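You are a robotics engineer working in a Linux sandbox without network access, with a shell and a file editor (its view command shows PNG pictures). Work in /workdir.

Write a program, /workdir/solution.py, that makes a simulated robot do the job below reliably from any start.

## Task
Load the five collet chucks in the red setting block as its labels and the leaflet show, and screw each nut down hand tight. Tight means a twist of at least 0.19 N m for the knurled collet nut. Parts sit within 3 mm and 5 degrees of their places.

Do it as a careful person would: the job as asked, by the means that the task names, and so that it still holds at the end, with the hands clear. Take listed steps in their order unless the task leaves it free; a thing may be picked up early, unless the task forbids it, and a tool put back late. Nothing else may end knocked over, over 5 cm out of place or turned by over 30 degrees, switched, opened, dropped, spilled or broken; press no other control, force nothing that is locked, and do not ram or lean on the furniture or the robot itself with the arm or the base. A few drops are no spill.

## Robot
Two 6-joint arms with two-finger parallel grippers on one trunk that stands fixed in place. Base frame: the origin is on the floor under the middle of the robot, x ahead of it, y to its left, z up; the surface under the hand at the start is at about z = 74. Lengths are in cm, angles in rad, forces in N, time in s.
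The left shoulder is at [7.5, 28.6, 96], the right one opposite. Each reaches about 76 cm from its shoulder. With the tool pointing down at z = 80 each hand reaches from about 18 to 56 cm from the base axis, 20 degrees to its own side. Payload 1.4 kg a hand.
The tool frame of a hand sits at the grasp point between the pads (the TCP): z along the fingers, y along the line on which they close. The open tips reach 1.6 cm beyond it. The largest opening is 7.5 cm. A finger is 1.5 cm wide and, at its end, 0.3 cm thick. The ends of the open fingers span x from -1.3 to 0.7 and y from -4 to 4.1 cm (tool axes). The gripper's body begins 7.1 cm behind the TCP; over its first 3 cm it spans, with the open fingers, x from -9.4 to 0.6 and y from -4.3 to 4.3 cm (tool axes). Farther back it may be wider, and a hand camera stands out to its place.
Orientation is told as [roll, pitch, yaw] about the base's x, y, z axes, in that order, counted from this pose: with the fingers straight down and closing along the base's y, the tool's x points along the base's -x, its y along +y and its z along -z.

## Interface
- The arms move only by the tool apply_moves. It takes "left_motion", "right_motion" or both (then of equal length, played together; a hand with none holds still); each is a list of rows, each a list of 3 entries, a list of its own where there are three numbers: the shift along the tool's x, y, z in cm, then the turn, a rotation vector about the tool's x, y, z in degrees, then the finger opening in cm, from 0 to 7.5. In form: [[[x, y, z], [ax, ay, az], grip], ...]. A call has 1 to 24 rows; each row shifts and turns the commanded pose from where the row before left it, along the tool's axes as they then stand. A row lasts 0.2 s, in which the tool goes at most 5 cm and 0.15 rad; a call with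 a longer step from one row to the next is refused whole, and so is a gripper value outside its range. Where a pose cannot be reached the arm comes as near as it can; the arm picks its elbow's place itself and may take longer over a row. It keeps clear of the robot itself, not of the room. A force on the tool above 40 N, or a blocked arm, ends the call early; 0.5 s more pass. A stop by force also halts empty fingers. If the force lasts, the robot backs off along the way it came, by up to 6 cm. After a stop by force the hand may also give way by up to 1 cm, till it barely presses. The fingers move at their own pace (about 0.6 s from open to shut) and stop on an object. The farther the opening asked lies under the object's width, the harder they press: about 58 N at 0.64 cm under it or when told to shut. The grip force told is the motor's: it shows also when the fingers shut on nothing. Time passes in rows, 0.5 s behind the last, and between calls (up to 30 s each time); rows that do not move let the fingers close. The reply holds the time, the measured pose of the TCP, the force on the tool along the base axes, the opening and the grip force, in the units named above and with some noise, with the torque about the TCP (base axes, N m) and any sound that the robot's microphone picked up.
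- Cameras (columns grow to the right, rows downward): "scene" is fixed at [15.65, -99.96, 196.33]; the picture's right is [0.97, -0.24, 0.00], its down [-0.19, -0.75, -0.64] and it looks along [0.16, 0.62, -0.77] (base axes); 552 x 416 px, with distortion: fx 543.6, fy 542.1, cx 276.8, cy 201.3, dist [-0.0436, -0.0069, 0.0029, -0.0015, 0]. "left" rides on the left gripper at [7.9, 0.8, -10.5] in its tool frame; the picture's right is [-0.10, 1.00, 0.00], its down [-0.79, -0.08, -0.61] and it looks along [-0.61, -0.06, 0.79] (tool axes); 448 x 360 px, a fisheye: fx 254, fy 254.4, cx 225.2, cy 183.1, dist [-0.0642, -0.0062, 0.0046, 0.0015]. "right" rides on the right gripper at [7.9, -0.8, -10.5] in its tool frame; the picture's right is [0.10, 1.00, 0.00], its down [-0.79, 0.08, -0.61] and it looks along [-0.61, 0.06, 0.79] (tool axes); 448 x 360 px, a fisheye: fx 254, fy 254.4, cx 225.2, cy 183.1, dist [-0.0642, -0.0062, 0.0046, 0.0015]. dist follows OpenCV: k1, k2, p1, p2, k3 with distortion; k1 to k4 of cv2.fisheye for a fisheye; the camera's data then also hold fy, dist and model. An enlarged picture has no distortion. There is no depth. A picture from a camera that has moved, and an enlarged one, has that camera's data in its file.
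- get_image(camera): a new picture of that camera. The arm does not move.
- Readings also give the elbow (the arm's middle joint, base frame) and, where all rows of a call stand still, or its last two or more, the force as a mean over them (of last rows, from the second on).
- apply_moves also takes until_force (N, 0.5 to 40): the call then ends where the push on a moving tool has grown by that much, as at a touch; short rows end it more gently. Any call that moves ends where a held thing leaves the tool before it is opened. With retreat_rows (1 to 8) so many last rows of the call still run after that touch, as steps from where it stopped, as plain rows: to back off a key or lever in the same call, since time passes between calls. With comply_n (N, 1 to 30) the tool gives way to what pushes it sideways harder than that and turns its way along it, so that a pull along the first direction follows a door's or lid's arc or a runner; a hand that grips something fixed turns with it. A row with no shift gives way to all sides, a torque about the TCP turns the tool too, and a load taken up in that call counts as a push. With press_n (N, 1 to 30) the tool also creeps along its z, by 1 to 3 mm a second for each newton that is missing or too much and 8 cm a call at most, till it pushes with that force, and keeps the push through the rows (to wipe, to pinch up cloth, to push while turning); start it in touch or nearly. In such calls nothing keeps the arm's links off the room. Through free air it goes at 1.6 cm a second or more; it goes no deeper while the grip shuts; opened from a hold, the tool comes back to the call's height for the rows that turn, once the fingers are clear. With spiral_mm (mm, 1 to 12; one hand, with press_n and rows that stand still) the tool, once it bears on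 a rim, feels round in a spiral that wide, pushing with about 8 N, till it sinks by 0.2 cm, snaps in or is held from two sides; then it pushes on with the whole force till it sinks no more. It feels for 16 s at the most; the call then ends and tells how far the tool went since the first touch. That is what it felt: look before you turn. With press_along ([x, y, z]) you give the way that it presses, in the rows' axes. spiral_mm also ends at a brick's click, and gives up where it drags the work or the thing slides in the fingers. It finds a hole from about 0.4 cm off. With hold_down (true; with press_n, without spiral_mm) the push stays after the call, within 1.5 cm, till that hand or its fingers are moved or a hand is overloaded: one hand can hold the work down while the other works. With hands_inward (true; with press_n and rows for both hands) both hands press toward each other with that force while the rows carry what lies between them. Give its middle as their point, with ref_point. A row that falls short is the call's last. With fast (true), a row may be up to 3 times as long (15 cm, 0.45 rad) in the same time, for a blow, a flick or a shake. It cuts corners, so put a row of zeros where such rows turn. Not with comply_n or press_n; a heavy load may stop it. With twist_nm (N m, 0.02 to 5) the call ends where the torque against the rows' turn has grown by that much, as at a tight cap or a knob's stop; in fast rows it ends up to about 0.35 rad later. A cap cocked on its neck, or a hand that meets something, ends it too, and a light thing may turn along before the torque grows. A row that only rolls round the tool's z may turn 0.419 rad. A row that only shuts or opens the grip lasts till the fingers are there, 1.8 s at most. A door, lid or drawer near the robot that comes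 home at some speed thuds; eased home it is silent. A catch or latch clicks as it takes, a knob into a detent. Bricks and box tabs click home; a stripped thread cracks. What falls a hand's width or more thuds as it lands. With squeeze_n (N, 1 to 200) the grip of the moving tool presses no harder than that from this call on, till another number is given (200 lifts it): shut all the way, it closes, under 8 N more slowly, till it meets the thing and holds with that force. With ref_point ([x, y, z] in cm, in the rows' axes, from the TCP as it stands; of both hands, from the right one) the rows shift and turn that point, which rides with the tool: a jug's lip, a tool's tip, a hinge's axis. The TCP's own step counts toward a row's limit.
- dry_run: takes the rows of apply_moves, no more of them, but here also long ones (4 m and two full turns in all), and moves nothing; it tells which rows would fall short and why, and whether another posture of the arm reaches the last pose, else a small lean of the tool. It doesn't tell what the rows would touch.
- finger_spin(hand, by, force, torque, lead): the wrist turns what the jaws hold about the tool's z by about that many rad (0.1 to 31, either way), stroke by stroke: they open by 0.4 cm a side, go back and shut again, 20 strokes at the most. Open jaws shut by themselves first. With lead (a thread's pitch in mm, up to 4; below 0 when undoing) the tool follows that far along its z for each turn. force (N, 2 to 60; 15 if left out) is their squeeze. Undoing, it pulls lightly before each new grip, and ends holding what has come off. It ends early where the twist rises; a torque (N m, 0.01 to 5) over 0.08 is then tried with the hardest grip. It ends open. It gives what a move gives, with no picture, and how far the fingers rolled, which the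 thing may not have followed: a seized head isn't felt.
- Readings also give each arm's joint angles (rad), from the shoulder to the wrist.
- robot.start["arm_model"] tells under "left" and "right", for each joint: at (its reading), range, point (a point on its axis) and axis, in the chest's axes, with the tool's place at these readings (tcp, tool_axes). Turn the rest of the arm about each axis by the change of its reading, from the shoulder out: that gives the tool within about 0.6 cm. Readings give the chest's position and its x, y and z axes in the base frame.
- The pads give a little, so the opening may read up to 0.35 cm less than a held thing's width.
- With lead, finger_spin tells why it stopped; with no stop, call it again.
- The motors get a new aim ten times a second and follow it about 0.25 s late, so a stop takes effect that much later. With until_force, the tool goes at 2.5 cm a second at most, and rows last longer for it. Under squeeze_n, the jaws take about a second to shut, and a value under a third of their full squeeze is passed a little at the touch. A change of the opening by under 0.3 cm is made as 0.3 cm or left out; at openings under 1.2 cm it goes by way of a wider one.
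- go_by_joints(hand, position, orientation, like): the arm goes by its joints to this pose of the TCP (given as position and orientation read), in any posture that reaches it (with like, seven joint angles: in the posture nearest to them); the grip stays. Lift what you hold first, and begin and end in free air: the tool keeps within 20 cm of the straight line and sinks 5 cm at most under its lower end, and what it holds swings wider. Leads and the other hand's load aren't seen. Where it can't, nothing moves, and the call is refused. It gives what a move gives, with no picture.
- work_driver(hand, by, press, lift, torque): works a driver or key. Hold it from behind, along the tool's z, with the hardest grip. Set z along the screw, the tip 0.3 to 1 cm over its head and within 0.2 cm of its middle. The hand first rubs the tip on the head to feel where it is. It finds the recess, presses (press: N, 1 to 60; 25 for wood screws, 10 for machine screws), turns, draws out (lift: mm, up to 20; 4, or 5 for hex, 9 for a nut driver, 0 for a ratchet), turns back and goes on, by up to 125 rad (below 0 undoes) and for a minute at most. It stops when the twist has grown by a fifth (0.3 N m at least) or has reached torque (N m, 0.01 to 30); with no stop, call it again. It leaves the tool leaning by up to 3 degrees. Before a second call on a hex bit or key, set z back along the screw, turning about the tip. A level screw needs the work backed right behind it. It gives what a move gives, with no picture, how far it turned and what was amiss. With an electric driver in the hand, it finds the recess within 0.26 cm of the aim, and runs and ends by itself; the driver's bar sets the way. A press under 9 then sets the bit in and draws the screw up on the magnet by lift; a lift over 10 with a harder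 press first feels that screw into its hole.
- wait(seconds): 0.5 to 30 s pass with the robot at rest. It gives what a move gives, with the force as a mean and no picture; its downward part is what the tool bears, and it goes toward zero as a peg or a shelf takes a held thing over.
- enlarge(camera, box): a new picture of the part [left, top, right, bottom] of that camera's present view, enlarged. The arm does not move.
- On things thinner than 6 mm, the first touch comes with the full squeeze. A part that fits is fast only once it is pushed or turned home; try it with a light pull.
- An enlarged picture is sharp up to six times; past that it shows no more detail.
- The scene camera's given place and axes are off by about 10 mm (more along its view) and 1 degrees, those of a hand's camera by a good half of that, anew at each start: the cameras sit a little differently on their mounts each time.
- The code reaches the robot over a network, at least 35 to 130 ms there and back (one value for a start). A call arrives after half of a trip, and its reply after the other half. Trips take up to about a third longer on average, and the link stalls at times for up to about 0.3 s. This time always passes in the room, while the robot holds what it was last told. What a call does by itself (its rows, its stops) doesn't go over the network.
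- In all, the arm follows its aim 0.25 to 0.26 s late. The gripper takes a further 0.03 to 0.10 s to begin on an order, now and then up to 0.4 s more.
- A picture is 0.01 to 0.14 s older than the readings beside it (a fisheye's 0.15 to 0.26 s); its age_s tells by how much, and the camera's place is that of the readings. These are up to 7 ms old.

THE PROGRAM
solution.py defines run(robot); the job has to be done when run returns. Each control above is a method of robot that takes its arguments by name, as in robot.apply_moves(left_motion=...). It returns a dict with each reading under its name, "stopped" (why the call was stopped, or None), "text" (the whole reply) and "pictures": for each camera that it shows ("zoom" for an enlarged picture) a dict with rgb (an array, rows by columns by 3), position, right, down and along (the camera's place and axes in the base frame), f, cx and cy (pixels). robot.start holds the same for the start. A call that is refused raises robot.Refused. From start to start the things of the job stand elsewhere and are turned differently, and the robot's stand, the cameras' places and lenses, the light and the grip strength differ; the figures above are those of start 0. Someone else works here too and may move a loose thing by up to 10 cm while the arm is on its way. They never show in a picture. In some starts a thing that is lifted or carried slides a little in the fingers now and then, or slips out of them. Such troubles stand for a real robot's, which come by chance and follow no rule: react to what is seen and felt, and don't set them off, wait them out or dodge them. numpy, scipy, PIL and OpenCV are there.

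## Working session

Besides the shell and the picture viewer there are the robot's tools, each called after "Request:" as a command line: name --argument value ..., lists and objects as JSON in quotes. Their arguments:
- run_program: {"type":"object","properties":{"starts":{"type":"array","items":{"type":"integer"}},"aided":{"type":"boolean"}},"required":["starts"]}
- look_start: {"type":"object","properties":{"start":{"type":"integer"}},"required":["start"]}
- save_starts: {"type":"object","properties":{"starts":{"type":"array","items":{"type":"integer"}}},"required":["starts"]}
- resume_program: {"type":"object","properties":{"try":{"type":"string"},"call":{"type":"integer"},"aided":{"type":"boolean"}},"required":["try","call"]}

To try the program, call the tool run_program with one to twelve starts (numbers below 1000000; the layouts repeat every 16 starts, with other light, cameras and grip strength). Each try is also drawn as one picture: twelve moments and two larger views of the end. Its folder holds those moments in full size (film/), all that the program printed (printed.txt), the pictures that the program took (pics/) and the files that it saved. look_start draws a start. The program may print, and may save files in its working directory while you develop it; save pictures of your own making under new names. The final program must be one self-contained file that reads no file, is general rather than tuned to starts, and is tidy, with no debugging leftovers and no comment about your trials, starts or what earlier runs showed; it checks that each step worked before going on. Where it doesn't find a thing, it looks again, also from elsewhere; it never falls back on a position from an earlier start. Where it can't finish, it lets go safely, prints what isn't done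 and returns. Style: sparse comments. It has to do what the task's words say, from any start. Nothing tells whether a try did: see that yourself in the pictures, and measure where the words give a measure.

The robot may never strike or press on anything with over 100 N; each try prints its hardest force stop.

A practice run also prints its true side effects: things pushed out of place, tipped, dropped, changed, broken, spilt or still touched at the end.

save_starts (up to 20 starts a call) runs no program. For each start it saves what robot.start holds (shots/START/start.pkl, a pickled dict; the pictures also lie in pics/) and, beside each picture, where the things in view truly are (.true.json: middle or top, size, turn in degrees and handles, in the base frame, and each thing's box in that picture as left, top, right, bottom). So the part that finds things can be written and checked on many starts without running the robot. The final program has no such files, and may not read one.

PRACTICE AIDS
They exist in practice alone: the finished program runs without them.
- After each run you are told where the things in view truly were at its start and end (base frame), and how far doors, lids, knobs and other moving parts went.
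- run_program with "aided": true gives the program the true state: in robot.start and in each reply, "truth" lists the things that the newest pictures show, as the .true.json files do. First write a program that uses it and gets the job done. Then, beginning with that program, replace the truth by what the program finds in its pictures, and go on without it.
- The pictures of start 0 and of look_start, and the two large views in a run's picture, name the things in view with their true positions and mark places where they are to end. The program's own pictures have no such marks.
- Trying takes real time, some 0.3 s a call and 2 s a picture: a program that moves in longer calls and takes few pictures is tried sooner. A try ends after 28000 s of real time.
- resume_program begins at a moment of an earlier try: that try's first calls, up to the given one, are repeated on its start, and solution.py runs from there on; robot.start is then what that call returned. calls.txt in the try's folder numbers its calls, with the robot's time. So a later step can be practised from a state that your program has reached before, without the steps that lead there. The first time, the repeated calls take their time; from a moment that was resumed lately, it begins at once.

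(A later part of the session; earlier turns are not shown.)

```bash
kill -- -$(cat /tmp/bash_jobs.1000/2c6c3077bee8/pid) 2>/dev/null; cat /tmp/bash_jobs.1000/2c6c3077bee8/stdout | tail -20; cd /workdir; wc -l dev/src/*.py dev/*.py; ls runs
```

```text
   107 dev/src/00_head.py
   106 dev/src/10_arm.py
    57 dev/src/20_view.py
   149 dev/src/22_shape.py
    54 dev/src/24_parts.py
    72 dev/src/26_hand.py
   194 dev/src/30_calib.py
   114 dev/src/35_fit.py
   309 dev/src/40_find.py
   131 dev/src/45_plan.py
    89 dev/src/50_body.py
    17 dev/src/60_survey.py
    77 dev/src/65_hands.py
    96 dev/src/70_handle.py
     6 dev/build.py
    44 dev/fitk.py
    34 dev/fitk2.py
     7 dev/g1.py
    14 dev/g2.py
    24 dev/g3.py
    54 dev/g4.py
    19 dev/g5.py
   103 dev/harness.py
    47 dev/kin0.py
    18 dev/linkfit.py
    10 dev/m.py
    39 dev/mock.py
    57 dev/pick_survey.py
     6 dev/prep.py
     5 dev/q.py
    99 dev/sfm.py
  1677 dev/sol.py
    10 dev/t_cal.py
    23 dev/t_find.py
    33 dev/t_plan.py
    83 dev/util.py
    36 dev/x_common.py
    30 dev/x_data.py
    56 dev/x_geo.py
    95 dev/x_phys1.py
    67 dev/x_phys2.py
  4268 total
002_start0
003_start0
004_start0
004_start1
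004_start2
004_start3
005_start0
005_start1
005_start11
005_start13
005_start2
005_start3
005_start4
005_start5
005_start6
005_start7
005_start8
005_start9
006_start0
006_start1
007_start0
007_start11
007_start13
007_start9
008_start0
008_start13
008_start9
```

```bash
cd /workdir/dev; cat src/00_head.py src/10_arm.py src/20_view.py src/22_shape.py
```

```text
"""Loads five collet chucks in the setting block: chucks, collets, cutters, then nuts. Units: cm, rad, N."""
import copy
import functools
import itertools
from dataclasses import dataclass

import cv2
import numpy as np
import scipy.sparse as sparse
from scipy import ndimage
from scipy.sparse.csgraph import dijkstra
from scipy.spatial.transform import Rotation

cv2.setNumThreads(1)
X, Y, Z = np.eye(3)
DOWN = np.diag([-1.0, 1.0, -1.0])


class Trouble(Exception):
    """A step did not work out."""


# ---------------------------------------------------------------- geometry

def norm(v):
    return np.sqrt(np.einsum("...i,...i", v, v))


def unit(v):
    v = np.asarray(v, float)
    return v / (norm(v)[..., None] + 1e-12)


def skew(v):
    v = np.asarray(v, float)
    k = np.zeros(v.shape[:-1] + (3, 3))
    k[..., 0, 1], k[..., 0, 2], k[..., 1, 2] = -v[..., 2], v[..., 1], -v[..., 0]
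    return k - np.swapaxes(k, -1, -2)


def turn(v):
    v = np.asarray(v, float)
    a = norm(v)[..., None, None]
    k = skew(unit(v))
    return np.eye(3) + np.sin(a) * k + (1 - np.cos(a)) * (k @ k)


def about(axis, angle):
    return turn(np.multiply.outer(angle, axis))


def turn_vector(rot):
    return Rotation.from_matrix(rot).as_rotvec()


def turn_between(a, b):
    c = np.cross(a, b)
    return turn(unit(c) * np.arctan2(norm(c), np.dot(a, b)))


def frame(rot=np.eye(3), pos=(0, 0, 0)):
    rot, pos = np.asarray(rot, float), np.asarray(pos, float)
    m = np.zeros(np.broadcast_shapes(rot.shape[:-2], pos.shape[:-1]) + (4, 4))
    m[..., :3, :3], m[..., :3, 3], m[..., 3, 3] = rot, pos, 1
    return m


def inverse(m):
    rot = np.swapaxes(m[..., :3, :3], -1, -2)
    return frame(rot, -(rot @ m[..., :3, 3:])[..., 0])


def carry(m, points):
    return np.asarray(points, float) @ np.swapaxes(m[..., :3, :3], -1, -2) + m[..., None, :3, 3]


def shifted(m, by):
    return frame(m[..., :3, :3], m[..., :3, 3] + by)


def swung(m, rot, centre):
    return frame(rot, centre - rot @ centre) @ m


def nudge(v):
    return frame(turn(v[3:]), v[:3])


def gap(a, b):
    off = inverse(a) @ b
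    return np.r_[off[:3, 3], turn_vector(off[:3, :3])]


def blend(a, b, steps):
    t = np.linspace(0, 1, steps + 1)[1:, None]
    rot = a[:3, :3] @ turn(t * turn_vector(a[:3, :3].T @ b[:3, :3]))
    return frame(rot, a[:3, 3] + t * (b[:3, 3] - a[:3, 3]))


def wrap(angle, period=2 * np.pi):
    return (angle + period / 2) % period - period / 2


def heading(v):
    return np.arctan2(v[..., 1], v[..., 0])


# ---------------------------------------------------------------- arm model

UPPER, FORE, WRIST, BEND = 26.4, 25.214, 7.407, 0.2405
TIP = np.array([4.4, 0.0, 16.62])
LOW = np.array([-2.5, -1.53, BEND + 0.2, -1.535, -1.535, -2.059])
HIGH = np.array([2.5, 2.05, 3.05, 1.535, 1.535, 2.059])
PLAY = np.radians([0.125, 0, 0, 0, 0.055, 0.027])
SAG = np.radians([0, 0.053, 0.045, 0.62, 1.15, 0])
LEAN = nudge(np.array([0, 0, 0.2, 0, -0.013, 0]))
MASSES = (1.25, 0.85, 0.45, 0.35, 0.5)


class Arm:
    """Kinematics of one arm, and what has been learnt about the errors of its readings."""

    def __init__(self, name, start):
        self.name, self.side = name, 1 if name == "left" else -1
        self.given_root = frame(pos=(6.0, 30.0 * self.side, 96.0))
        self.root = self.given_root @ LEAN
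        self.offsets, self.play, self.sag = np.zeros(6), np.zeros(6), SAG.copy()
        self.read = self.pose_in(start)
        self.given_mount = inverse(self.read) @ camera_pose(start["pictures"][name])
        self.mount = self.given_mount.copy()
        self.joints = self.joints_read(self.read)
        self.width, self.grip = start[name + "_width"], 7.5
        self.load, self.hold = None, frame()

    def pose_in(self, reply):
        rot = Rotation.from_euler("xyz", reply[self.name + "_orientation"]).as_matrix()
        return frame(rot @ DOWN, reply[self.name + "_position"])

    def chain(self, q):
        """Points on the six joints, their axes and the tool's pose."""
        q0, q1, q2, q3, q4, q5 = np.moveaxis(q, -1, 0)
        yaw = self.root[:3, :3] @ about(Z, q0)
        out, side, up = np.moveaxis(yaw, -1, 0)

        def link(pitch):
            return np.sin(pitch)[..., None] * out + np.cos(pitch)[..., None] * up

        p1 = self.root[:3, 3] + 2 * out
        p2 = p1 + UPPER * link(q1)
        p3 = p2 + FORE * link(q1 + q2 - BEND)
        p4 = p3 + WRIST * link(q1 + q2 + q3)
        wrist = yaw @ about(Y, q1 + q2 + q3)
        rot = wrist @ about(X, -q4) @ about(Z, q5)
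        points = np.stack([p1 - 2 * out, p1, p2, p3, p4, p4], -2)
        axes = np.stack([up, side, side, side, -wrist[..., 0], rot[..., 2]], -2)
        return points, axes, frame(rot, p4 + rot @ TIP)

    def forward(self, q):
        return self.chain(q)[2]

    def inverse(self, pose):
        """Joint angles for a pose, and their least distance from a limit (below 0: out of reach)."""
        pose = inverse(self.root) @ pose
        rot = pose[..., :3, :3]
        w = pose[..., :3, 3] - rot @ TIP
        q0 = heading(w)
        m = about(Z, -q0) @ rot
        q4 = np.arcsin(np.clip(m[..., 1, 2], -1, 1))
        pitch = np.arctan2(m[..., 0, 2], m[..., 2, 2]) % (2 * np.pi)
        r = norm(w[..., :2]) - 2 - WRIST * np.sin(pitch)
        z = w[..., 2] - WRIST * np.cos(pitch)
        c = (r * r + z * z - UPPER ** 2 - FORE ** 2) / (2 * UPPER * FORE)
        elbow = np.arccos(np.clip(c, -1, 1))
        q1 = np.arctan2(r, z) - np.arctan2(FORE * np.sin(elbow), UPPER + FORE * np.cos(elbow))
        q = np.stack([q0, q1, elbow + BEND, pitch - q1 - elbow - BEND, q4, np.arctan2(m[..., 1, 0], m[..., 1, 1])], -1)
        return q, self.room(q)

    def joints_read(self, pose):
        return self.inverse(self.root @ inverse(self.given_root) @ pose)[0]

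    def room(self, q):
        q = q - self.offsets
        return np.minimum(q - LOW, HIGH - q).min(-1)

    def torques(self, q):
        p, axes, tool = self.chain(q)
        centres = [(p[..., k, :] + p[..., k + 1, :]) / 2 for k in (1, 2, 3)]
        centres += [p[..., 4, :] + d * tool[..., :3, 2] for d in (3, 8)]
        total = np.zeros(np.shape(q))
        for k, (centre, mass) in enumerate(zip(centres, MASSES)):
            moment = (np.cross(centre[..., None, :] - p, -0.0981 * mass * Z) * axes).sum(-1)
            total[..., :k + 2] += moment[..., :k + 2]
        return total

    def bias(self, q):
        return self.offsets + self.sag * self.torques(q)

    def follow(self, q):
        self.play = np.clip(self.play - (q - self.joints), -PLAY, PLAY)
        self.joints = q

    def true_joints(self, q=None, play=None):
        q, play = (self.joints, self.play) if q is None else (q, play)
        return q + self.bias(q) + play

    @property
    def tool(self):
        return self.forward(self.true_joints())

    def camera(self, q=None, play=None):
        return self.forward(self.true_joints(q, play)) @ self.mount


# ---------------------------------------------------------------- pictures

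def camera_pose(picture):
    u, _, vt = np.linalg.svd(np.array([picture["right"], picture["down"], picture["along"]], float).T)
    return frame(u @ vt, picture["position"])


class View:
    """An enlarged picture of a hand's camera, with the best known pose of that camera."""

    def __init__(self, picture, arm):
        self.rgb, self.f = np.ascontiguousarray(picture["rgb"]), float(picture["f"])
        self.centre = np.array([picture["cx"], picture["cy"]], float) - 0.5
        self.size = np.array(self.rgb.shape[1::-1])
        self.arm, self.width = arm, arm.width
        self.joints = arm.joints_read(camera_pose(picture) @ inverse(arm.given_mount))
        self.play = arm.play.copy()
        self.pose = arm.camera(self.joints, self.play)
        self.fingers = finger_things(arm.tool, arm.width)

    @property
    def eye(self):
        return self.pose[:3, 3]

    @property
    def tool(self):
        return self.pose @ inverse(self.arm.mount)

    def project(self, points):
        c = (points - self.eye) @ self.pose[:3, :3]
        return c[..., :2] / np.maximum(c[..., 2:], 0.5) * self.f + self.centre

    def inside(self, uv, border=2):
        return ((uv >= border) & (uv <= self.size - 1 - border)).all(-1)

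    def own_rays(self, uv):
        d = (np.asarray(uv, float) - self.centre) / self.f
        return unit(np.concatenate([d, np.ones(d.shape[:-1] + (1,))], -1))

    def rays(self, uv):
        return self.own_rays(uv) @ self.pose[:3, :3].T


def sample(image, uv):
    flat = np.ascontiguousarray(uv, np.float32).reshape(-1, 2)
    rows = np.resize(flat, (len(flat) // 1024 + 1, 1024, 2))
    out = cv2.remap(image, rows, None, cv2.INTER_LINEAR, borderMode=cv2.BORDER_REPLICATE)
    return out.reshape(-1, *image.shape[2:])[:len(flat)].reshape(uv.shape[:-1] + image.shape[2:])


def fisheye_pixels(lens, rays):
    r = norm(rays[..., :2]) + 1e-9
    a = np.arctan2(r, rays[..., 2])
    bent = a * (1 + sum(k * a ** (2 * i + 2) for i, k in enumerate(lens["dist"])))
    return rays[..., :2] * (bent / r)[..., None] * [lens["f"], lens["fy"]] + [lens["cx"], lens["cy"]]


# ---------------------------------------------------------------- shapes

CUBE = np.array(list(itertools.product((-1, 1), repeat=3)))


def box_distance(p, box):
    x, y, z = np.moveaxis(abs(p - box[:3]) - box[3:], -1, 0)
    return np.sqrt(np.maximum(x, 0) ** 2 + np.maximum(y, 0) ** 2 + np.maximum(z, 0) ** 2) + np.minimum(np.maximum(np.maximum(x, y), z), 0)


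def span(x, y, z):
    ends = np.array([(-a, a) if np.isscalar(a) else a for a in (x, y, z)], float)
    return np.r_[ends.mean(1), np.ptp(ends, axis=1) / 2]


def loop(corners):
    return list(zip(corners, corners[1:] + corners[:1]))


def rectangle(x, y, z, middle=(0, 0), trim=0.0):
    sides = np.array(loop([(middle[0] + i * x, middle[1] + j * y, z) for i, j in ((1, 1), (-1, 1), (-1, -1), (1, -1))]))
    inward = trim * unit(sides[:, 1] - sides[:, 0])
    return list(sides + np.stack([inward, -inward], 1))


class Shape:
    """A solid made of an outline of (z, r) turned about z, and boxes; rims (z, r, x, y) and lines show as edges."""
    CELL, PAD = 0.04, 4.0

    def __init__(self, outline=(), boxes=(), cuts=(), rims=(), lines=(), flanks=None):
        self.outline, self.boxes, self.cuts = np.array(outline, float).reshape(-1, 2), list(boxes), list(cuts)
        self.rims = np.array([(tuple(rim) + (0, 0))[:4] for rim in rims], float).reshape(-1, 4)
        self.lines = np.array(lines, float).reshape(-1, 2, 3)
        pairs = np.stack([self.outline[:-1], self.outline[1:]], 1)
        self.flanks = pairs[pairs[:, 1, 0] - pairs[:, 0, 0] > 0.3] if flanks is None else np.array(flanks, float)
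        hull = list(self.boxes)
        if len(self.outline):
            self.length, self.radius = self.outline.max(0)
            hull.append(span(self.radius, self.radius, (0, self.length)))
            cells = np.zeros((int((self.radius + self.PAD) / self.CELL), int((self.length + 2 * self.PAD) / self.CELL)), np.uint8)
            corners = np.vstack([self.outline, self.outline[[-1, 0]] * [1, 0]]) + [self.PAD, 0]
            cv2.fillPoly(cells, [np.int32(np.round(corners / self.CELL))], 1)
            self.table = self.CELL * (ndimage.distance_transform_edt(1 - cells) - ndimage.distance_transform_edt(cells) + cells)
        hull = np.array(hull)
        self.hull = span(*np.stack([(hull[:, :3] - hull[:, 3:]).min(0), (hull[:, :3] + hull[:, 3:]).max(0)], 1))

    def distance(self, p):
        d = [box_distance(p, box) for box in self.boxes]
        if len(self.outline):
            at = np.stack([norm(p[..., :2]), p[..., 2] + self.PAD], -1) / self.CELL
            cell = np.clip(np.rint(at), 0, np.array(self.table.shape) - 1).astype(int)
            d.append(self.table[cell[..., 0], cell[..., 1]] + self.CELL * np.maximum(norm(at - cell) - 1, 0))
        d = np.min(d, axis=0)
        for cut in self.cuts:
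            d = np.maximum(d, -box_distance(p, cut))
        return d

    def edges(self, eye, spacing):
        """Points on the edges that an eye at this place sees, and the edges' directions there."""
        lines, points, ways = list(self.lines), [], []
        for (z0, r0), (z1, r1) in self.flanks:
            cosine = (r0 + (r1 - r0) / (z1 - z0) * (eye[2] - z0)) / (norm(eye[:2]) + 1e-9)
            for side in (-1, 1) if abs(cosine) < 0.8 else ():
                out = about(Z, heading(eye) + side * np.arccos(cosine))[:, 0]
                lines.append((r0 * out + z0 * Z, r1 * out + z1 * Z))
        for a, b in lines:
            count = int(norm(b - a) / spacing) + 1
            points.append(a + (np.arange(count)[:, None] + 0.5) / count * (b - a))
            ways.append(np.tile(unit(b - a), (count, 1)))
        for z, r, x, y in self.rims:
            rot = about(Z, np.linspace(0, 2 * np.pi, int(2 * np.pi * r / spacing) + 4, endpoint=False))
            points.append(rot[..., 0] * r + [x, y, z])
            ways.append(rot[..., 1])
        points, ways = np.vstack(points), np.vstack(ways)
        sight = unit(eye - points)
        steps = np.array([0.0, 0.12, 0.25, 0.45, 0.7, 1.1, 1.6, 2.3, 3.2, 4.5, 6.0])
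        depth = self.distance(points[:, None] + steps[:, None] * sight[:, None])
        seen = (depth[:, 0] < 0.12) & (depth[:, 1:].min(1) > np.minimum(depth[:, 0], 0) - 0.03)
        seen &= norm(np.cross(ways, sight)) > 0.3
        return points[seen], ways[seen]


@dataclass(eq=False)
class Thing:
    kind: str
    shape: Shape
    pose: np.ndarray
    size: int = 0
    rating: float = 0.0

    @property
    def axis(self):
        return self.pose[:3, 2]

    @property
    def middle(self):
        return self.point(*self.shape.hull[:3])

    @property
    def corners(self):
        hull = self.shape.hull
        return carry(self.pose, hull[:3] + hull[3:] * CUBE)

    @property
    def bounds(self):
        middle, half = self.middle, abs(self.pose[:3, :3]) @ self.shape.hull[3:]
        return middle - half, middle + half

    @property
    def foot(self):
        return self.pose[:3, 3]

    @property
    def upright(self):
        return self.axis[2] > 0.9

    def point(self, x, y, z):
        return self.pose[:3, :3] @ [x, y, z] + self.pose[:3, 3]

    def at(self, pose):
        return Thing(self.kind, self.shape, pose, self.size)

    def distance(self, points):
        return self.shape.distance((points - self.pose[:3, 3]) @ self.pose[:3, :3])

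    def edges(self, eye, spacing):
        points, ways = self.shape.edges((eye - self.pose[:3, 3]) @ self.pose[:3, :3], spacing)
        return carry(self.pose, points), ways @ self.pose[:3, :3].T


def hidden(points, eye, blockers):
    """Which points an eye cannot see for the things in between."""
    out = np.zeros(len(points), bool)
    for thing in blockers:
        start, end = carry(inverse(thing.pose), points), carry(inverse(thing.pose), [eye])
        hull, run = thing.shape.hull, end - start + 1e-9
        cross = (np.stack([hull[:3] - hull[3:], hull[:3] + hull[3:]])[:, None] - start) / run
        near, far = np.maximum(cross.min(0).max(1), 0.15 / norm(run)), np.minimum(cross.max(0).min(1), 1)
        todo = np.nonzero(~out & (near < far))[0]
        for _ in range(14):
            if not len(todo):
                break
            room = thing.shape.distance(start[todo] + near[todo, None] * run[todo])
            out[todo[room < 0.02]] = True
            near[todo] += np.maximum(room, 0.12) / norm(run[todo])
            todo = todo[(room >= 0.02) & (near[todo] < far[todo])]
    return out
```

```bash
cd /workdir/dev; cat src/24_parts.py src/26_hand.py src/45_plan.py src/50_body.py src/60_survey.py
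```

```text
# ---------------------------------------------------------------- the things of the job

BENCH = 74.0
SIZES = (6, 8, 9, 10, 12)
COLOURS = {6: "red", 8: "yellow", 9: "green", 10: "blue", 12: "white"}
SIGNS = list(itertools.product((-1, 1), repeat=2))

SLOTS = [((s * 2.15, t * 0.8, a), (s * 2.15, t * 0.8, b)) for s, t in SIGNS for a, b in ((7.15, 7.85), (8.65, 9.0))]
SLOTS += [((s * 1.63, t * 0.8, z), (s * 2.15, t * 0.8, z)) for s, t in SIGNS for z in (7.1, 9.1)]
SLOTS += [((s * 1.63, -0.8, 9.1), (s * 1.63, 0.8, 9.1)) for s in (-1, 1)]
CHUCK = Shape(
    [(0, 0.3), (0.2, 0.55), (0.55, 0.55), (0.7, 0.35), (1.85, 0.35), (1.85, 0.82), (2.25, 0.82), (2.25, 0.89), (7.1, 1.6),
     (7.1, 2.3), (7.9, 2.3), (8.13, 1.9), (8.4, 1.9), (8.62, 2.3), (9.1, 2.3), (9.1, 1.33), (11.3, 1.33), (11.3, 1.38),
     (12.4, 1.38), (12.53, 1.25), (12.53, 1.1), (12.42, 1.0), (9.8, 1.0)],
    cuts=[span(x, 0.8, (7, 9.2)) for x in ((1.63, 3), (-3, -1.63))], lines=SLOTS,
    rims=[(0.1, 0.45), (1.85, 0.82), (2.25, 0.89), (7.1, 1.6), (7.12, 2.3), (9.04, 2.3), (10.3, 1.33), (12.42, 1.0), (12.42, 1.38)])
NUT = Shape([(0, 1.75), (1.98, 1.75), (2.22, 1.54), (2.22, 0.82), (1.85, 0.82), (1.85, 1.42), (0, 1.42), (0, 1.75)],
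            rims=[(0.05, 1.75), (0, 1.42), (1.98, 1.75), (2.22, 1.54), (2.22, 0.82)])


def collet_shape(bore):
    return Shape([(0, 0.8), (0.2, 0.975), (3.35, 0.975), (3.35, 0.77), (3.66, 0.77), (3.66, bore + 0.08), (3.57, bore), (0, bore), (0, 0.8)],
                 rims=[(0, bore), (0, 0.8), (0.2, 0.975), (2.41, 0.975), (3.27, 0.975), (3.35, 0.77), (3.65, 0.77), (3.57, bore)])


def cutter_shape(radius, shank, length, point):
    return Shape([(0, radius - 0.06), (0.06, radius), (shank, radius), (length - point, radius), (length, 0.01)],
                 rims=[(0.04, radius), (shank, radius), (length - point / 2, radius * (0.5 if point else 0.85))],
                 flanks=[((0.1, radius), (shank, radius)), ((shank, radius * 0.93), (length - point, radius * 0.93))])


COLLETS = {size: collet_shape(size / 20 + 0.025) for size in SIZES}
CUTTERS = {6: cutter_shape(0.3, 4.1, 9.3, 0.2), 8: cutter_shape(0.4, 4.4, 7.2, 0), 9: cutter_shape(0.45, 6.5, 10.5, 0),
           10: cutter_shape(0.5, 5.0, 8.0, 0.5), 12: cutter_shape(0.6, 4.7, 8.3, 0)}

POCKETS = [(0, y) for y in (12.8, 6.4, 0, -6.4, -12.8)]
KEYS = [(s * 2.35, y) for _, y in POCKETS for s in (-1, 1)]
BLOCK = Shape(
    boxes=[span(3.2, 16.5, (3.65, 7.65)), span(2.9, 16.4, (0.8, 3.65)), span(4, 19.4, (0, 0.8))]
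    + [span(0.6, 0.75, (7.65, 8.5)) + [x, y, 0, 0, 0, 0] for x, y in KEYS]
    + [span(0.6, 0.6, (0.8, 1.4)) + [s * 2.4, t * 18.2, 0, 0, 0, 0] for s, t in SIGNS],
    rims=[(7.65, 1.62, x, y) for x, y in POCKETS],
    lines=rectangle(3.2, 16.5, 7.62, trim=0.4) + rectangle(4, 19.4, 0.8, trim=0.2) + [((-3.2, -16, 7.4), (-3.2, 16, 7.4))]
    + [line for key in KEYS for line in rectangle(0.6, 0.65, 8.5, key, 0.1)])
RACK_HOLES = [(-3.5, -7), (-3.5, 0), (-3.5, 7), (3.5, -3.5), (3.5, 3.5)]
RACK = Shape(boxes=[span(7, 10.8, (0, 7.8))], rims=[(7.8, 1.65, x, y) for x, y in RACK_HOLES], lines=rectangle(7, 10.8, 7.8, trim=0.4))
STAND_HOLES = [(0, y) for y in (8, 4, 0, -4, -8)]
STAND = Shape(boxes=[span(2, 10, (0, 2.6))], lines=rectangle(2, 10, 2.6, trim=0.4) + rectangle(2, 10, 0.1, trim=0.4))
PEGS = [(0, y) for y in (9.2, 4.6, 0, -4.6, -9.2)]
STRIP = Shape(boxes=[span(2.2, 11.5, (0, 0.8))] + [span(0.2, 0.2, (0.8, 2.1)) + [x, y, 0, 0, 0, 0] for x, y in PEGS],
              lines=rectangle(2.2, 11.5, 0.8, trim=0.3))
LEAFLET = Shape(boxes=[span((0, 3), 23, (-1, 32))])


# ---------------------------------------------------------------- the robot's own shape

FINGER_ROWS = [(1.45, -0.5, 0.3), (0.8, -1.0, 0.48), (0, -1.75, 0.65), (-1, -2.7, 0.9), (-2, -3.6, 1.25),
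               (-3, -4.4, 1.65), (-4.1, -5.8, 2.1), (-5.7, -9.2, 2.4)]
FINGER_BALLS = np.array([(x, t / 2, z, t / 2 + 0.05 * (1.45 - z)) for z, back, t in FINGER_ROWS
                         for x in np.linspace(back + t / 2, 0.65 - t / 2, int((0.65 - back - t) / max(0.6, t)) + 2)])
HAND_BALLS = np.array([(x, y, -8.4, 2.0) for x in np.linspace(-8.3, -0.5, 4) for y in (-3.2, -1.1, 1.1, 3.2)]
                      + [(-4.4, 0, z, 3.7) for z in (-11.5, -14.5, -17.5)]
                      + [(x, 0, -12.6, 1.3) for x in (0.5, 2.5, 4.5, 6.5)] + [(8.5, y, -12, 2.1) for y in (-0.7, 0.7)])
FINGERS = {side: Shape(boxes=[span((back - 0.4, 0.75), sorted((-0.05 * side, (t + 0.15) * side)), (z - 0.3 - t / 2, z + 0.1 + t / 3))
                              for z, back, t in FINGER_ROWS] + [span((-9.4, 0.6), sorted((-4 * side, 2.5 * side)), (-9.5, -6.3))])
           for side in (-1, 1)}
HAND = Shape(boxes=[span((-9.4, 0.6), 4.4, (-9.5, -7.1)), span((-7.3, -1.5), 2.9, (-20, -9.5)),
                    span((7, 10), 2, (-13.5, -10.3)), span((-2, 8), 0.6, (-13.2, -12))])
LINKS = [Shape(boxes=[span(x, 3.4, (-3.4, length + 3.4))]) for x, length in ((3.4, UPPER), ((-8, 3.4), FORE), ((-10.5, 3.4), WRIST))]
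TRUNK = Thing("trunk", Shape(boxes=[span((-8, 16.2), 44.3, (79.8, 86)), span((-12, -1), 5, (86, 190))]
                             + [span((1, 11), (y - 5, y + 5), (86, 100)) for y in (-30, 30)]), frame())


def hand_balls(width):
    """Balls (x, y, z, r) that make up a hand, in the tool's frame."""
    one = FINGER_BALLS + [0, width / 2, 0, 0]
    return np.vstack([one, one * [1, -1, 1, 1], HAND_BALLS])


def part_balls(part, hold):
    """Balls that make up a part, which has this pose in the tool's frame."""
    z, r = part.shape.outline.T
    heights = np.linspace(0.5, part.shape.length - 0.5, int(part.shape.length / 0.8) + 1)
    return np.c_[carry(hold, np.outer(heights, Z)), [r[abs(z - h) < abs(z - h).min() + 0.9].max() for h in heights]]


def arm_balls(arm, q, balls):
    """Middles and radii of the balls of a whole arm, with these riding on its tool."""
    p, axes, tool = arm.chain(q)
    _, shoulder, elbow, wrist, hand, _ = np.moveaxis(p, -2, 0)
    tube = (turn(axes[..., 2, :] * BEND) @ unit(wrist - elbow)[..., None])[..., 0]
    links = [elbow + t * (shoulder - elbow) for t in (0, 0.15, 0.3)] + [wrist - d * tube for d in range(0, 25, 4)]
    links += [hand + t * (wrist - hand) + d * axes[..., 4, :] for t in (0, 0.6) for d in (0, 4, 7.5)]
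    return np.concatenate([carry(tool, balls[:, :3]), np.stack(links, -2)], -2), np.r_[balls[:, 3], np.full(len(links), 4.4)]


def finger_things(tool, width):
    return [Thing("finger", FINGERS[side], tool @ frame(pos=side * width / 2 * Y)) for side in (-1, 1)]


def arm_things(arm, q=None):
    """An arm as things that are in the way of the other one."""
    p, axes, tool = arm.chain(arm.true_joints() if q is None else q)
    ways, side = unit(np.diff(p[1:5], axis=0)), axes[1]
    links = [Thing("link", shape, frame(np.stack([np.cross(side, way), side, way], 1), at)) for shape, at, way in zip(LINKS, p[1:], ways)]
    return finger_things(tool, arm.width) + [Thing("hand", HAND, tool)] + links


def clearance(points, radii, things, most, floor=BENCH):
    """The least gap, up to some most, between each set of balls and the bench or these things."""
    flat, radii = points.reshape(-1, 3), np.broadcast_to(radii, points.shape[:-1]).ravel()
    if not len(flat):
        return np.zeros(points.shape[:-2])
    room, reach = np.minimum(flat[:, 2] - radii - floor, most), radii + most
    low, high = np.ascontiguousarray(flat.T) - reach, np.ascontiguousarray(flat.T) + reach
    first, last = low.min(1), high.max(1)
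    for thing in things:
        a, b = thing.bounds
        if (a < last).all() and (b > first).all():
            near = np.nonzero((low[2] < b[2]) & (high[1] > a[1]) & (low[1] < b[1]) & (high[0] > a[0]) & (low[0] < b[0]))[0]
            near = near[box_distance((flat[near] - thing.pose[:3, 3]) @ thing.pose[:3, :3], thing.shape.hull) < radii[near] + np.maximum(room[near], 0)]
            if len(near):
                room[near] = np.minimum(room[near], thing.distance(flat[near]) - radii[near])
    return room.reshape(points.shape[:-1]).min(-1)


# ---------------------------------------------------------------- planning

RNG = np.random.default_rng(0)
SPINS = frame(about(Z, np.radians(np.arange(0, 360, 12))))
PADS = ((-0.35, 0.2, 0.0), (-0.1, 0.85, 0.25), (0.0, 1.15, 0.9))
SPARE, BACK, NEVER = 1.2, 5.0, 99.0


def grip_places(kind, shape):
    """Heights at which a part may be gripped, each with its width there and a cost."""
    if kind == "chuck":
        return [(10.7, 2.72, 0), (11.6, 2.76, 0.3), (8.1, 4.6, 0.5), (5.6, 2.85, 1.0)]
    heights = {"collet": (2.6, 1.8), "nut": (1.25, 1.6)}.get(kind) or (min(5.6, shape.length - 1.9), shape.length - 1.2)
    return [(height, 2 * shape.radius, 0.4 * rank) for rank, height in enumerate(heights)]


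@functools.cache
def grip_table(kind, shape):
    """The ways to grip a part: tool poses in its frame, widths and costs."""
    rows = []
    for lean, (height, width, cost), (x, z, more) in itertools.product(np.radians(np.arange(-170, 171, 10)), grip_places(kind, shape), PADS):
        pose, balls = frame(about(Y, -lean) @ DOWN, height * Z) @ frame(pos=(-x, 0, -z)), hand_balls(width + 0.5)
        if (shape.distance(carry(pose, balls[:, :3])) - balls[:, 3] + 0.05 * np.clip(1.45 - balls[:, 2], 0, 7)).min() > 0.1:
            rows.append((pose, width, cost + more))
    return tuple(map(np.array, zip(*rows)))


def grips(part):
    return grip_table(part.kind, part.shape)


def backed(tool, by):
    return shifted(tool, by * unit(0.6 * Z - tool[..., :3, 2]))


def grip_costs(arm, part, lift, things, only=True):
    """For each grip and spin: how awkward it is to close on a part here and lift it, or to do the reverse."""
    poses, widths, _ = grips(part)
    tools = part.pose @ SPINS @ poses[:, None]
    cost = 0.5 * np.arccos(np.clip(-tools[..., 2, 2], -1, 1)) ** 2 + 8 * tools[..., 2, 1] ** 2
    out = np.full(cost.shape, NEVER)
    for width in set(widths):
        at = np.nonzero((tools[..., 2, 2] < 0.2) & (abs(tools[..., 2, 1]) < 0.45) & (only & (widths == width))[:, None])
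        tool = tools[at]
        q, room = arm.inverse(np.array([tool, backed(tool, BACK), shifted(tool, lift * Z), backed(tool, 2), shifted(tool, lift / 2 * Z)]))
        room, free = room.min(0), np.ones(len(tool))
        for joints, spare in zip(q, (SPARE, SPARE, 0, SPARE, 0)):
            alive = (room > 0.03) & (free > 0.1)
            points, radii = arm_balls(arm, joints[alive], hand_balls(width + spare))
            off_bench = (points[..., 2] - radii).min(1) > BENCH + 0.12
            free[alive] = np.minimum(free[alive], off_bench * clearance(points, radii, things, 1.0, BENCH - 0.6))
        out[at] = np.where((room > 0.03) & (free > 0.1), cost[at] + 3 * (1 - free) ** 2 + 40 * np.maximum(0.25 - room, 0) ** 2, NEVER)
    return out


def row_lengths(a, b):
    cosine = (np.einsum("...ij,...ij", a[..., :3, :3], b[..., :3, :3]) - 1) / 2
    return np.maximum(norm(a[..., :3, 3] - b[..., :3, 3]) / 4.6, np.arccos(np.clip(cosine, -1, 1)) / 0.138)


def route(arm, goal, balls, things, margin=2.5):
    """Joint angles on a free way to the goal, and a safe speed at each; None if there is no such way."""
    ends = np.array([arm.true_joints(), goal])
    tools = arm.forward(ends)
    steps = [(3, 0), (6, 0), (10, 0), (16, 0), (0, 4), (4, 4), (8, 6), (14, 8), (6, 12)]
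    rise = np.array([0, -1, 0.2, 0.6, 0, 0])
    mixed = ends[0] + np.clip(RNG.random((70, 1)) + RNG.normal(0, 0.25, (70, 6)), 0, 1) * (ends[1] - ends[0])
    mixed[30:, 1:4] += RNG.random((40, 1)) ** 0.5 * ([-0.6, 1.7, 1.0] - mixed[30:, 1:4])
    nodes = np.vstack([arm.inverse(shifted(tools, up * Z - back * tools[:, :3, 2]))[0] for up, back in steps]
                      + [ends + by * rise for by in (0.15, 0.3, 0.5, 0.8)]
                      + [mixed + 0.7 * RNG.random((70, 1)) * rise + RNG.normal(0, 0.2, (70, 6))])
    nodes = np.vstack([ends, nodes[arm.room(nodes) > 0.02]])
    at_ends = clearance(*arm_balls(arm, ends, balls), things, margin)

    def spare(q):
        away = 4 * row_lengths(arm.forward(q)[:, None], tools)
        free = clearance(*arm_balls(arm, q, balls), things, 4.0)
        return free - np.minimum((at_ends - 0.2 + 0.2 * away).min(1), margin), free

    nodes = nodes[spare(nodes)[0] >= 0]
    thirds = arm.forward(nodes[:, None] + np.linspace(0, 1, 4)[:, None, None, None] * (nodes - nodes[:, None]))
    length = row_lengths(thirds[:-1], thirds[1:]).sum(0)
    cost, known = length + 1.5, {}
    for _ in range(250):
        far, before = dijkstra(cost, indices=0, return_predecessors=True)
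        if far[1] > 900:
            return None
        path = [1]
        while path[0]:
            path.insert(0, before[path[0]])
        for i, j in zip(path, path[1:]):
            if (i, j) not in known:
                q = np.linspace(nodes[i], nodes[j], int(4 * length[i, j]) + 3)[1:]
                over, free = spare(q)
                if over.min() < 0:
                    cost[i, j] = cost[j, i] = 1000
                    break
                known[i, j] = q, free
        else:
            q, free = (np.concatenate(column) for column in zip(*(known[edge] for edge in zip(path, path[1:]))))
            return q, np.clip(0.15 + ndimage.minimum_filter1d(free, 5) / 5, 0.3, 0.95)
    return None


def vantage(arm, spots, things, blockers, unlike=(), steep=0.6, far=20.0):
    """Sets of joint angles from which an arm's camera sees these spots well, and from another side than some given eyes."""
    target, count = np.mean(spots, axis=0), 2500
    ways = unit(RNG.normal(size=(count, 3)))
    ways[:, 2] = abs(ways[:, 2])
    seen = unit(np.c_[RNG.uniform(-0.3, 0.3, count), RNG.uniform(-0.55, -0.25, count), np.ones(count)])
    own, world = across(seen), across(-ways) @ turn(ways * RNG.uniform(-np.pi, np.pi, (count, 1)))
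    rot = np.swapaxes(np.concatenate([world, -ways[:, None]], 1), 1, 2) @ np.concatenate([own, seen[:, None]], 1)
    q = arm.inverse(frame(rot, target + ways * RNG.uniform(far * 0.85, far + 22, (count, 1))) @ inverse(arm.mount))[0]
    q = np.vstack([arm.true_joints(), q[arm.room(q) > 0.1]])
    tools = arm.forward(q)
    eyes = tools @ arm.mount
    sight = eyes[:, :3, 3] - target
    cost = ((norm(sight) - far) / 14) ** 2 + 2 * (np.arcsin(unit(sight)[:, 2]) - steep) ** 2 + 0.2 * norm(q - q[0])
    for eye in unlike:
        cost += 2.5 * (unit(sight) @ unit(eye - target)) ** 4
    x, y, z = carry(inverse(eyes[0]), [target])[0]
    cost[0] += -0.5 if abs(x) < 0.55 * z and -0.65 * z < y < -0.15 * z else NEVER
    order = np.argsort(cost)[:120]
    order = order[clearance(*arm_balls(arm, q[order], hand_balls(arm.width)), things, 3.0) > 2.0]
    rated = []
    for i in order[:40]:
        if len(rated) < 3 or cost[i] < sorted(rated)[2][0]:
            rated.append((cost[i] + 6 * hidden(np.asarray(spots), eyes[i, :3, 3], blockers + finger_things(tools[i], arm.width)).mean(), i))
    return [q[i] for total, i in sorted(rated)[:4] if total < NEVER / 2]


# ---------------------------------------------------------------- moving and looking

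WIDE = (76, 0, 374, 230)


class Body:
    """The robot's controls, in terms of true poses."""

    def __init__(self, robot):
        self.robot, self.reply = robot, robot.start
        self.arms = [Arm(name, robot.start) for name in ("left", "right")]
        self.lens = {arm: robot.start["pictures"][arm.name] for arm in self.arms}

    def other(self, arm):
        return self.arms[arm is self.arms[0]]

    def take(self, reply):
        self.reply = reply
        for arm in self.arms:
            arm.read = arm.pose_in(reply)
            arm.follow(arm.joints_read(arm.read))
            arm.width = reply[arm.name + "_width"]
        return reply

    def wait(self, seconds=0.5):
        return self.take(self.robot.wait(seconds=seconds))

    @staticmethod
    def paced(arm, way, speed, count=None):
        """Joint readings to aim at, one a row, along a list of true joint angles; it starts and ends gently."""
        q = np.vstack([arm.true_joints()] + list(way))
        q = np.vstack([np.linspace(a, b, 8, endpoint=False) for a, b in zip(q[:-1], q[1:])] + [q[-1:]])
        tools = arm.forward(q)
        along = np.r_[0, np.cumsum(row_lengths(tools[:-1], tools[1:]) / np.repeat(np.broadcast_to(speed, len(way)), 8) + 1e-7)]
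        count = count or int(np.ceil(along[-1] + (1.5 if along[-1] > 0.5 else 0)))
        steps = np.ones(count)
        steps[[0, -1]] = 0.4 if count > 2 else 1
        at = np.cumsum(steps) / steps.sum() * along[-1]
        q = np.stack([np.interp(at, along, column) for column in q.T], -1)
        return q - arm.bias(q) - arm.play

    def drive(self, ways, speed=0.95, **options):
        """Runs the arms through lists of true joint angles; gives the reason if it was stopped."""
        count = max(len(self.paced(arm, way, speed)) for arm, way in ways.items())
        aims = {arm: self.paced(arm, way, speed, count) for arm, way in ways.items()}
        rows = {}
        for arm, q in aims.items():
            poses = arm.forward(np.vstack([arm.joints, q]))
            rows[arm] = [[m[:3, 3].tolist(), np.degrees(turn_vector(m[:3, :3])).tolist(), arm.grip]
                         for m in inverse(poses[:-1]) @ poses[1:]]
        for first in range(0, count, 24):
            part = slice(first, first + 24)
            reply = self.robot.apply_moves(**{arm.name + "_motion": rows[arm][part] for arm in rows}, **options)
            if not reply["stopped"] and count > 3:
                for arm in aims:
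                    for q in aims[arm][part][:-1]:
                        arm.follow(q)
            if self.take(reply)["stopped"]:
                return reply["stopped"]
        return None

    def set_grip(self, arm, width, **options):
        arm.grip = float(np.clip(width, 0, 7.5))
        return self.take(self.robot.apply_moves(**{arm.name + "_motion": [[[0, 0, 0], [0, 0, 0], arm.grip]]}, **options))

    def look(self, arm, box=WIDE):
        return View(self.robot.enlarge(camera=arm.name, box=list(box))["pictures"]["zoom"], arm)

    def look_at(self, arm, points, margin=1.0):
        """The sharpest picture that shows these points with a margin round them."""
        lens, c = self.lens[arm], carry(inverse(arm.camera()), np.reshape(points, (-1, 3)))
        flat, pad = c[:, :2] / np.maximum(c[:, 2:], 1), margin / max(c[:, 2].min(), 1)
        low, high = flat.min(0) - pad, flat.max(0) + pad
        middle, half = (low + high) / 2, max((high - low).max() / 2, 0.15)
        size = np.array(lens["rgb"].shape[1::-1])
        aim = np.clip(fisheye_pixels(lens, np.r_[middle, 1.0]), 12, size - 12)
        box = None
        for reach in np.linspace(8, 190, 92):
            box = np.r_[np.maximum(aim - reach, 0), np.minimum(aim + reach, size)]
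            corners = np.array([box[[i, j]] for i in (0, 2) for j in (1, 3)])
            spans = cv2.fisheye.undistortPoints(
                corners[None], np.array([[lens["f"], 0, lens["cx"]], [0, lens["fy"], lens["cy"]], [0, 0, 1]]),
                np.asarray(lens["dist"], float))[0]
            got = np.ptp(spans, axis=0).max() / 2
            if got >= half + abs((spans.min(0) + spans.max(0)) / 2 - middle).max():
                break
        return self.look(arm, np.round(box).astype(int).tolist())


# ---------------------------------------------------------------- survey

MIRROR = np.array([-1, 1, 1, 1, -1, -1])
SURVEY = np.array([
    [-0.59, 0.16, 1.81, 0.70, -0.57, -1.72], [-0.46, 0.44, 1.50, 1.03, 0.06, -1.73],
    [-0.49, -0.37, 1.75, 1.31, 0.54, -1.21], [-1.10, -0.11, 2.20, 1.37, 0.53, 0.20],
    [-0.54, 0.58, 1.20, 1.24, -0.23, 1.26], [-0.07, 0.05, 2.04, 0.51, 0.22, 1.25],
    [0.22, 0.17, 1.52, 1.19, 0.13, 1.90], [0.72, -0.73, 2.38, 0.89, -0.27, 1.71],
    [0.65, 0.55, 1.15, 1.14, -0.45, 1.55], [0.60, 0.27, 1.07, 1.30, -0.49, -0.01],
    [0.88, 0.00, 2.02, 1.30, -0.62, -0.18], [0.34, 0.26, 1.64, 1.19, -0.46, -1.76]])
PARK = np.array([0.55, -0.55, 2.0, 1.35, 0.0, 0.0])


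def own_side(arm, q):
    return q if arm.side > 0 else q * MIRROR
```

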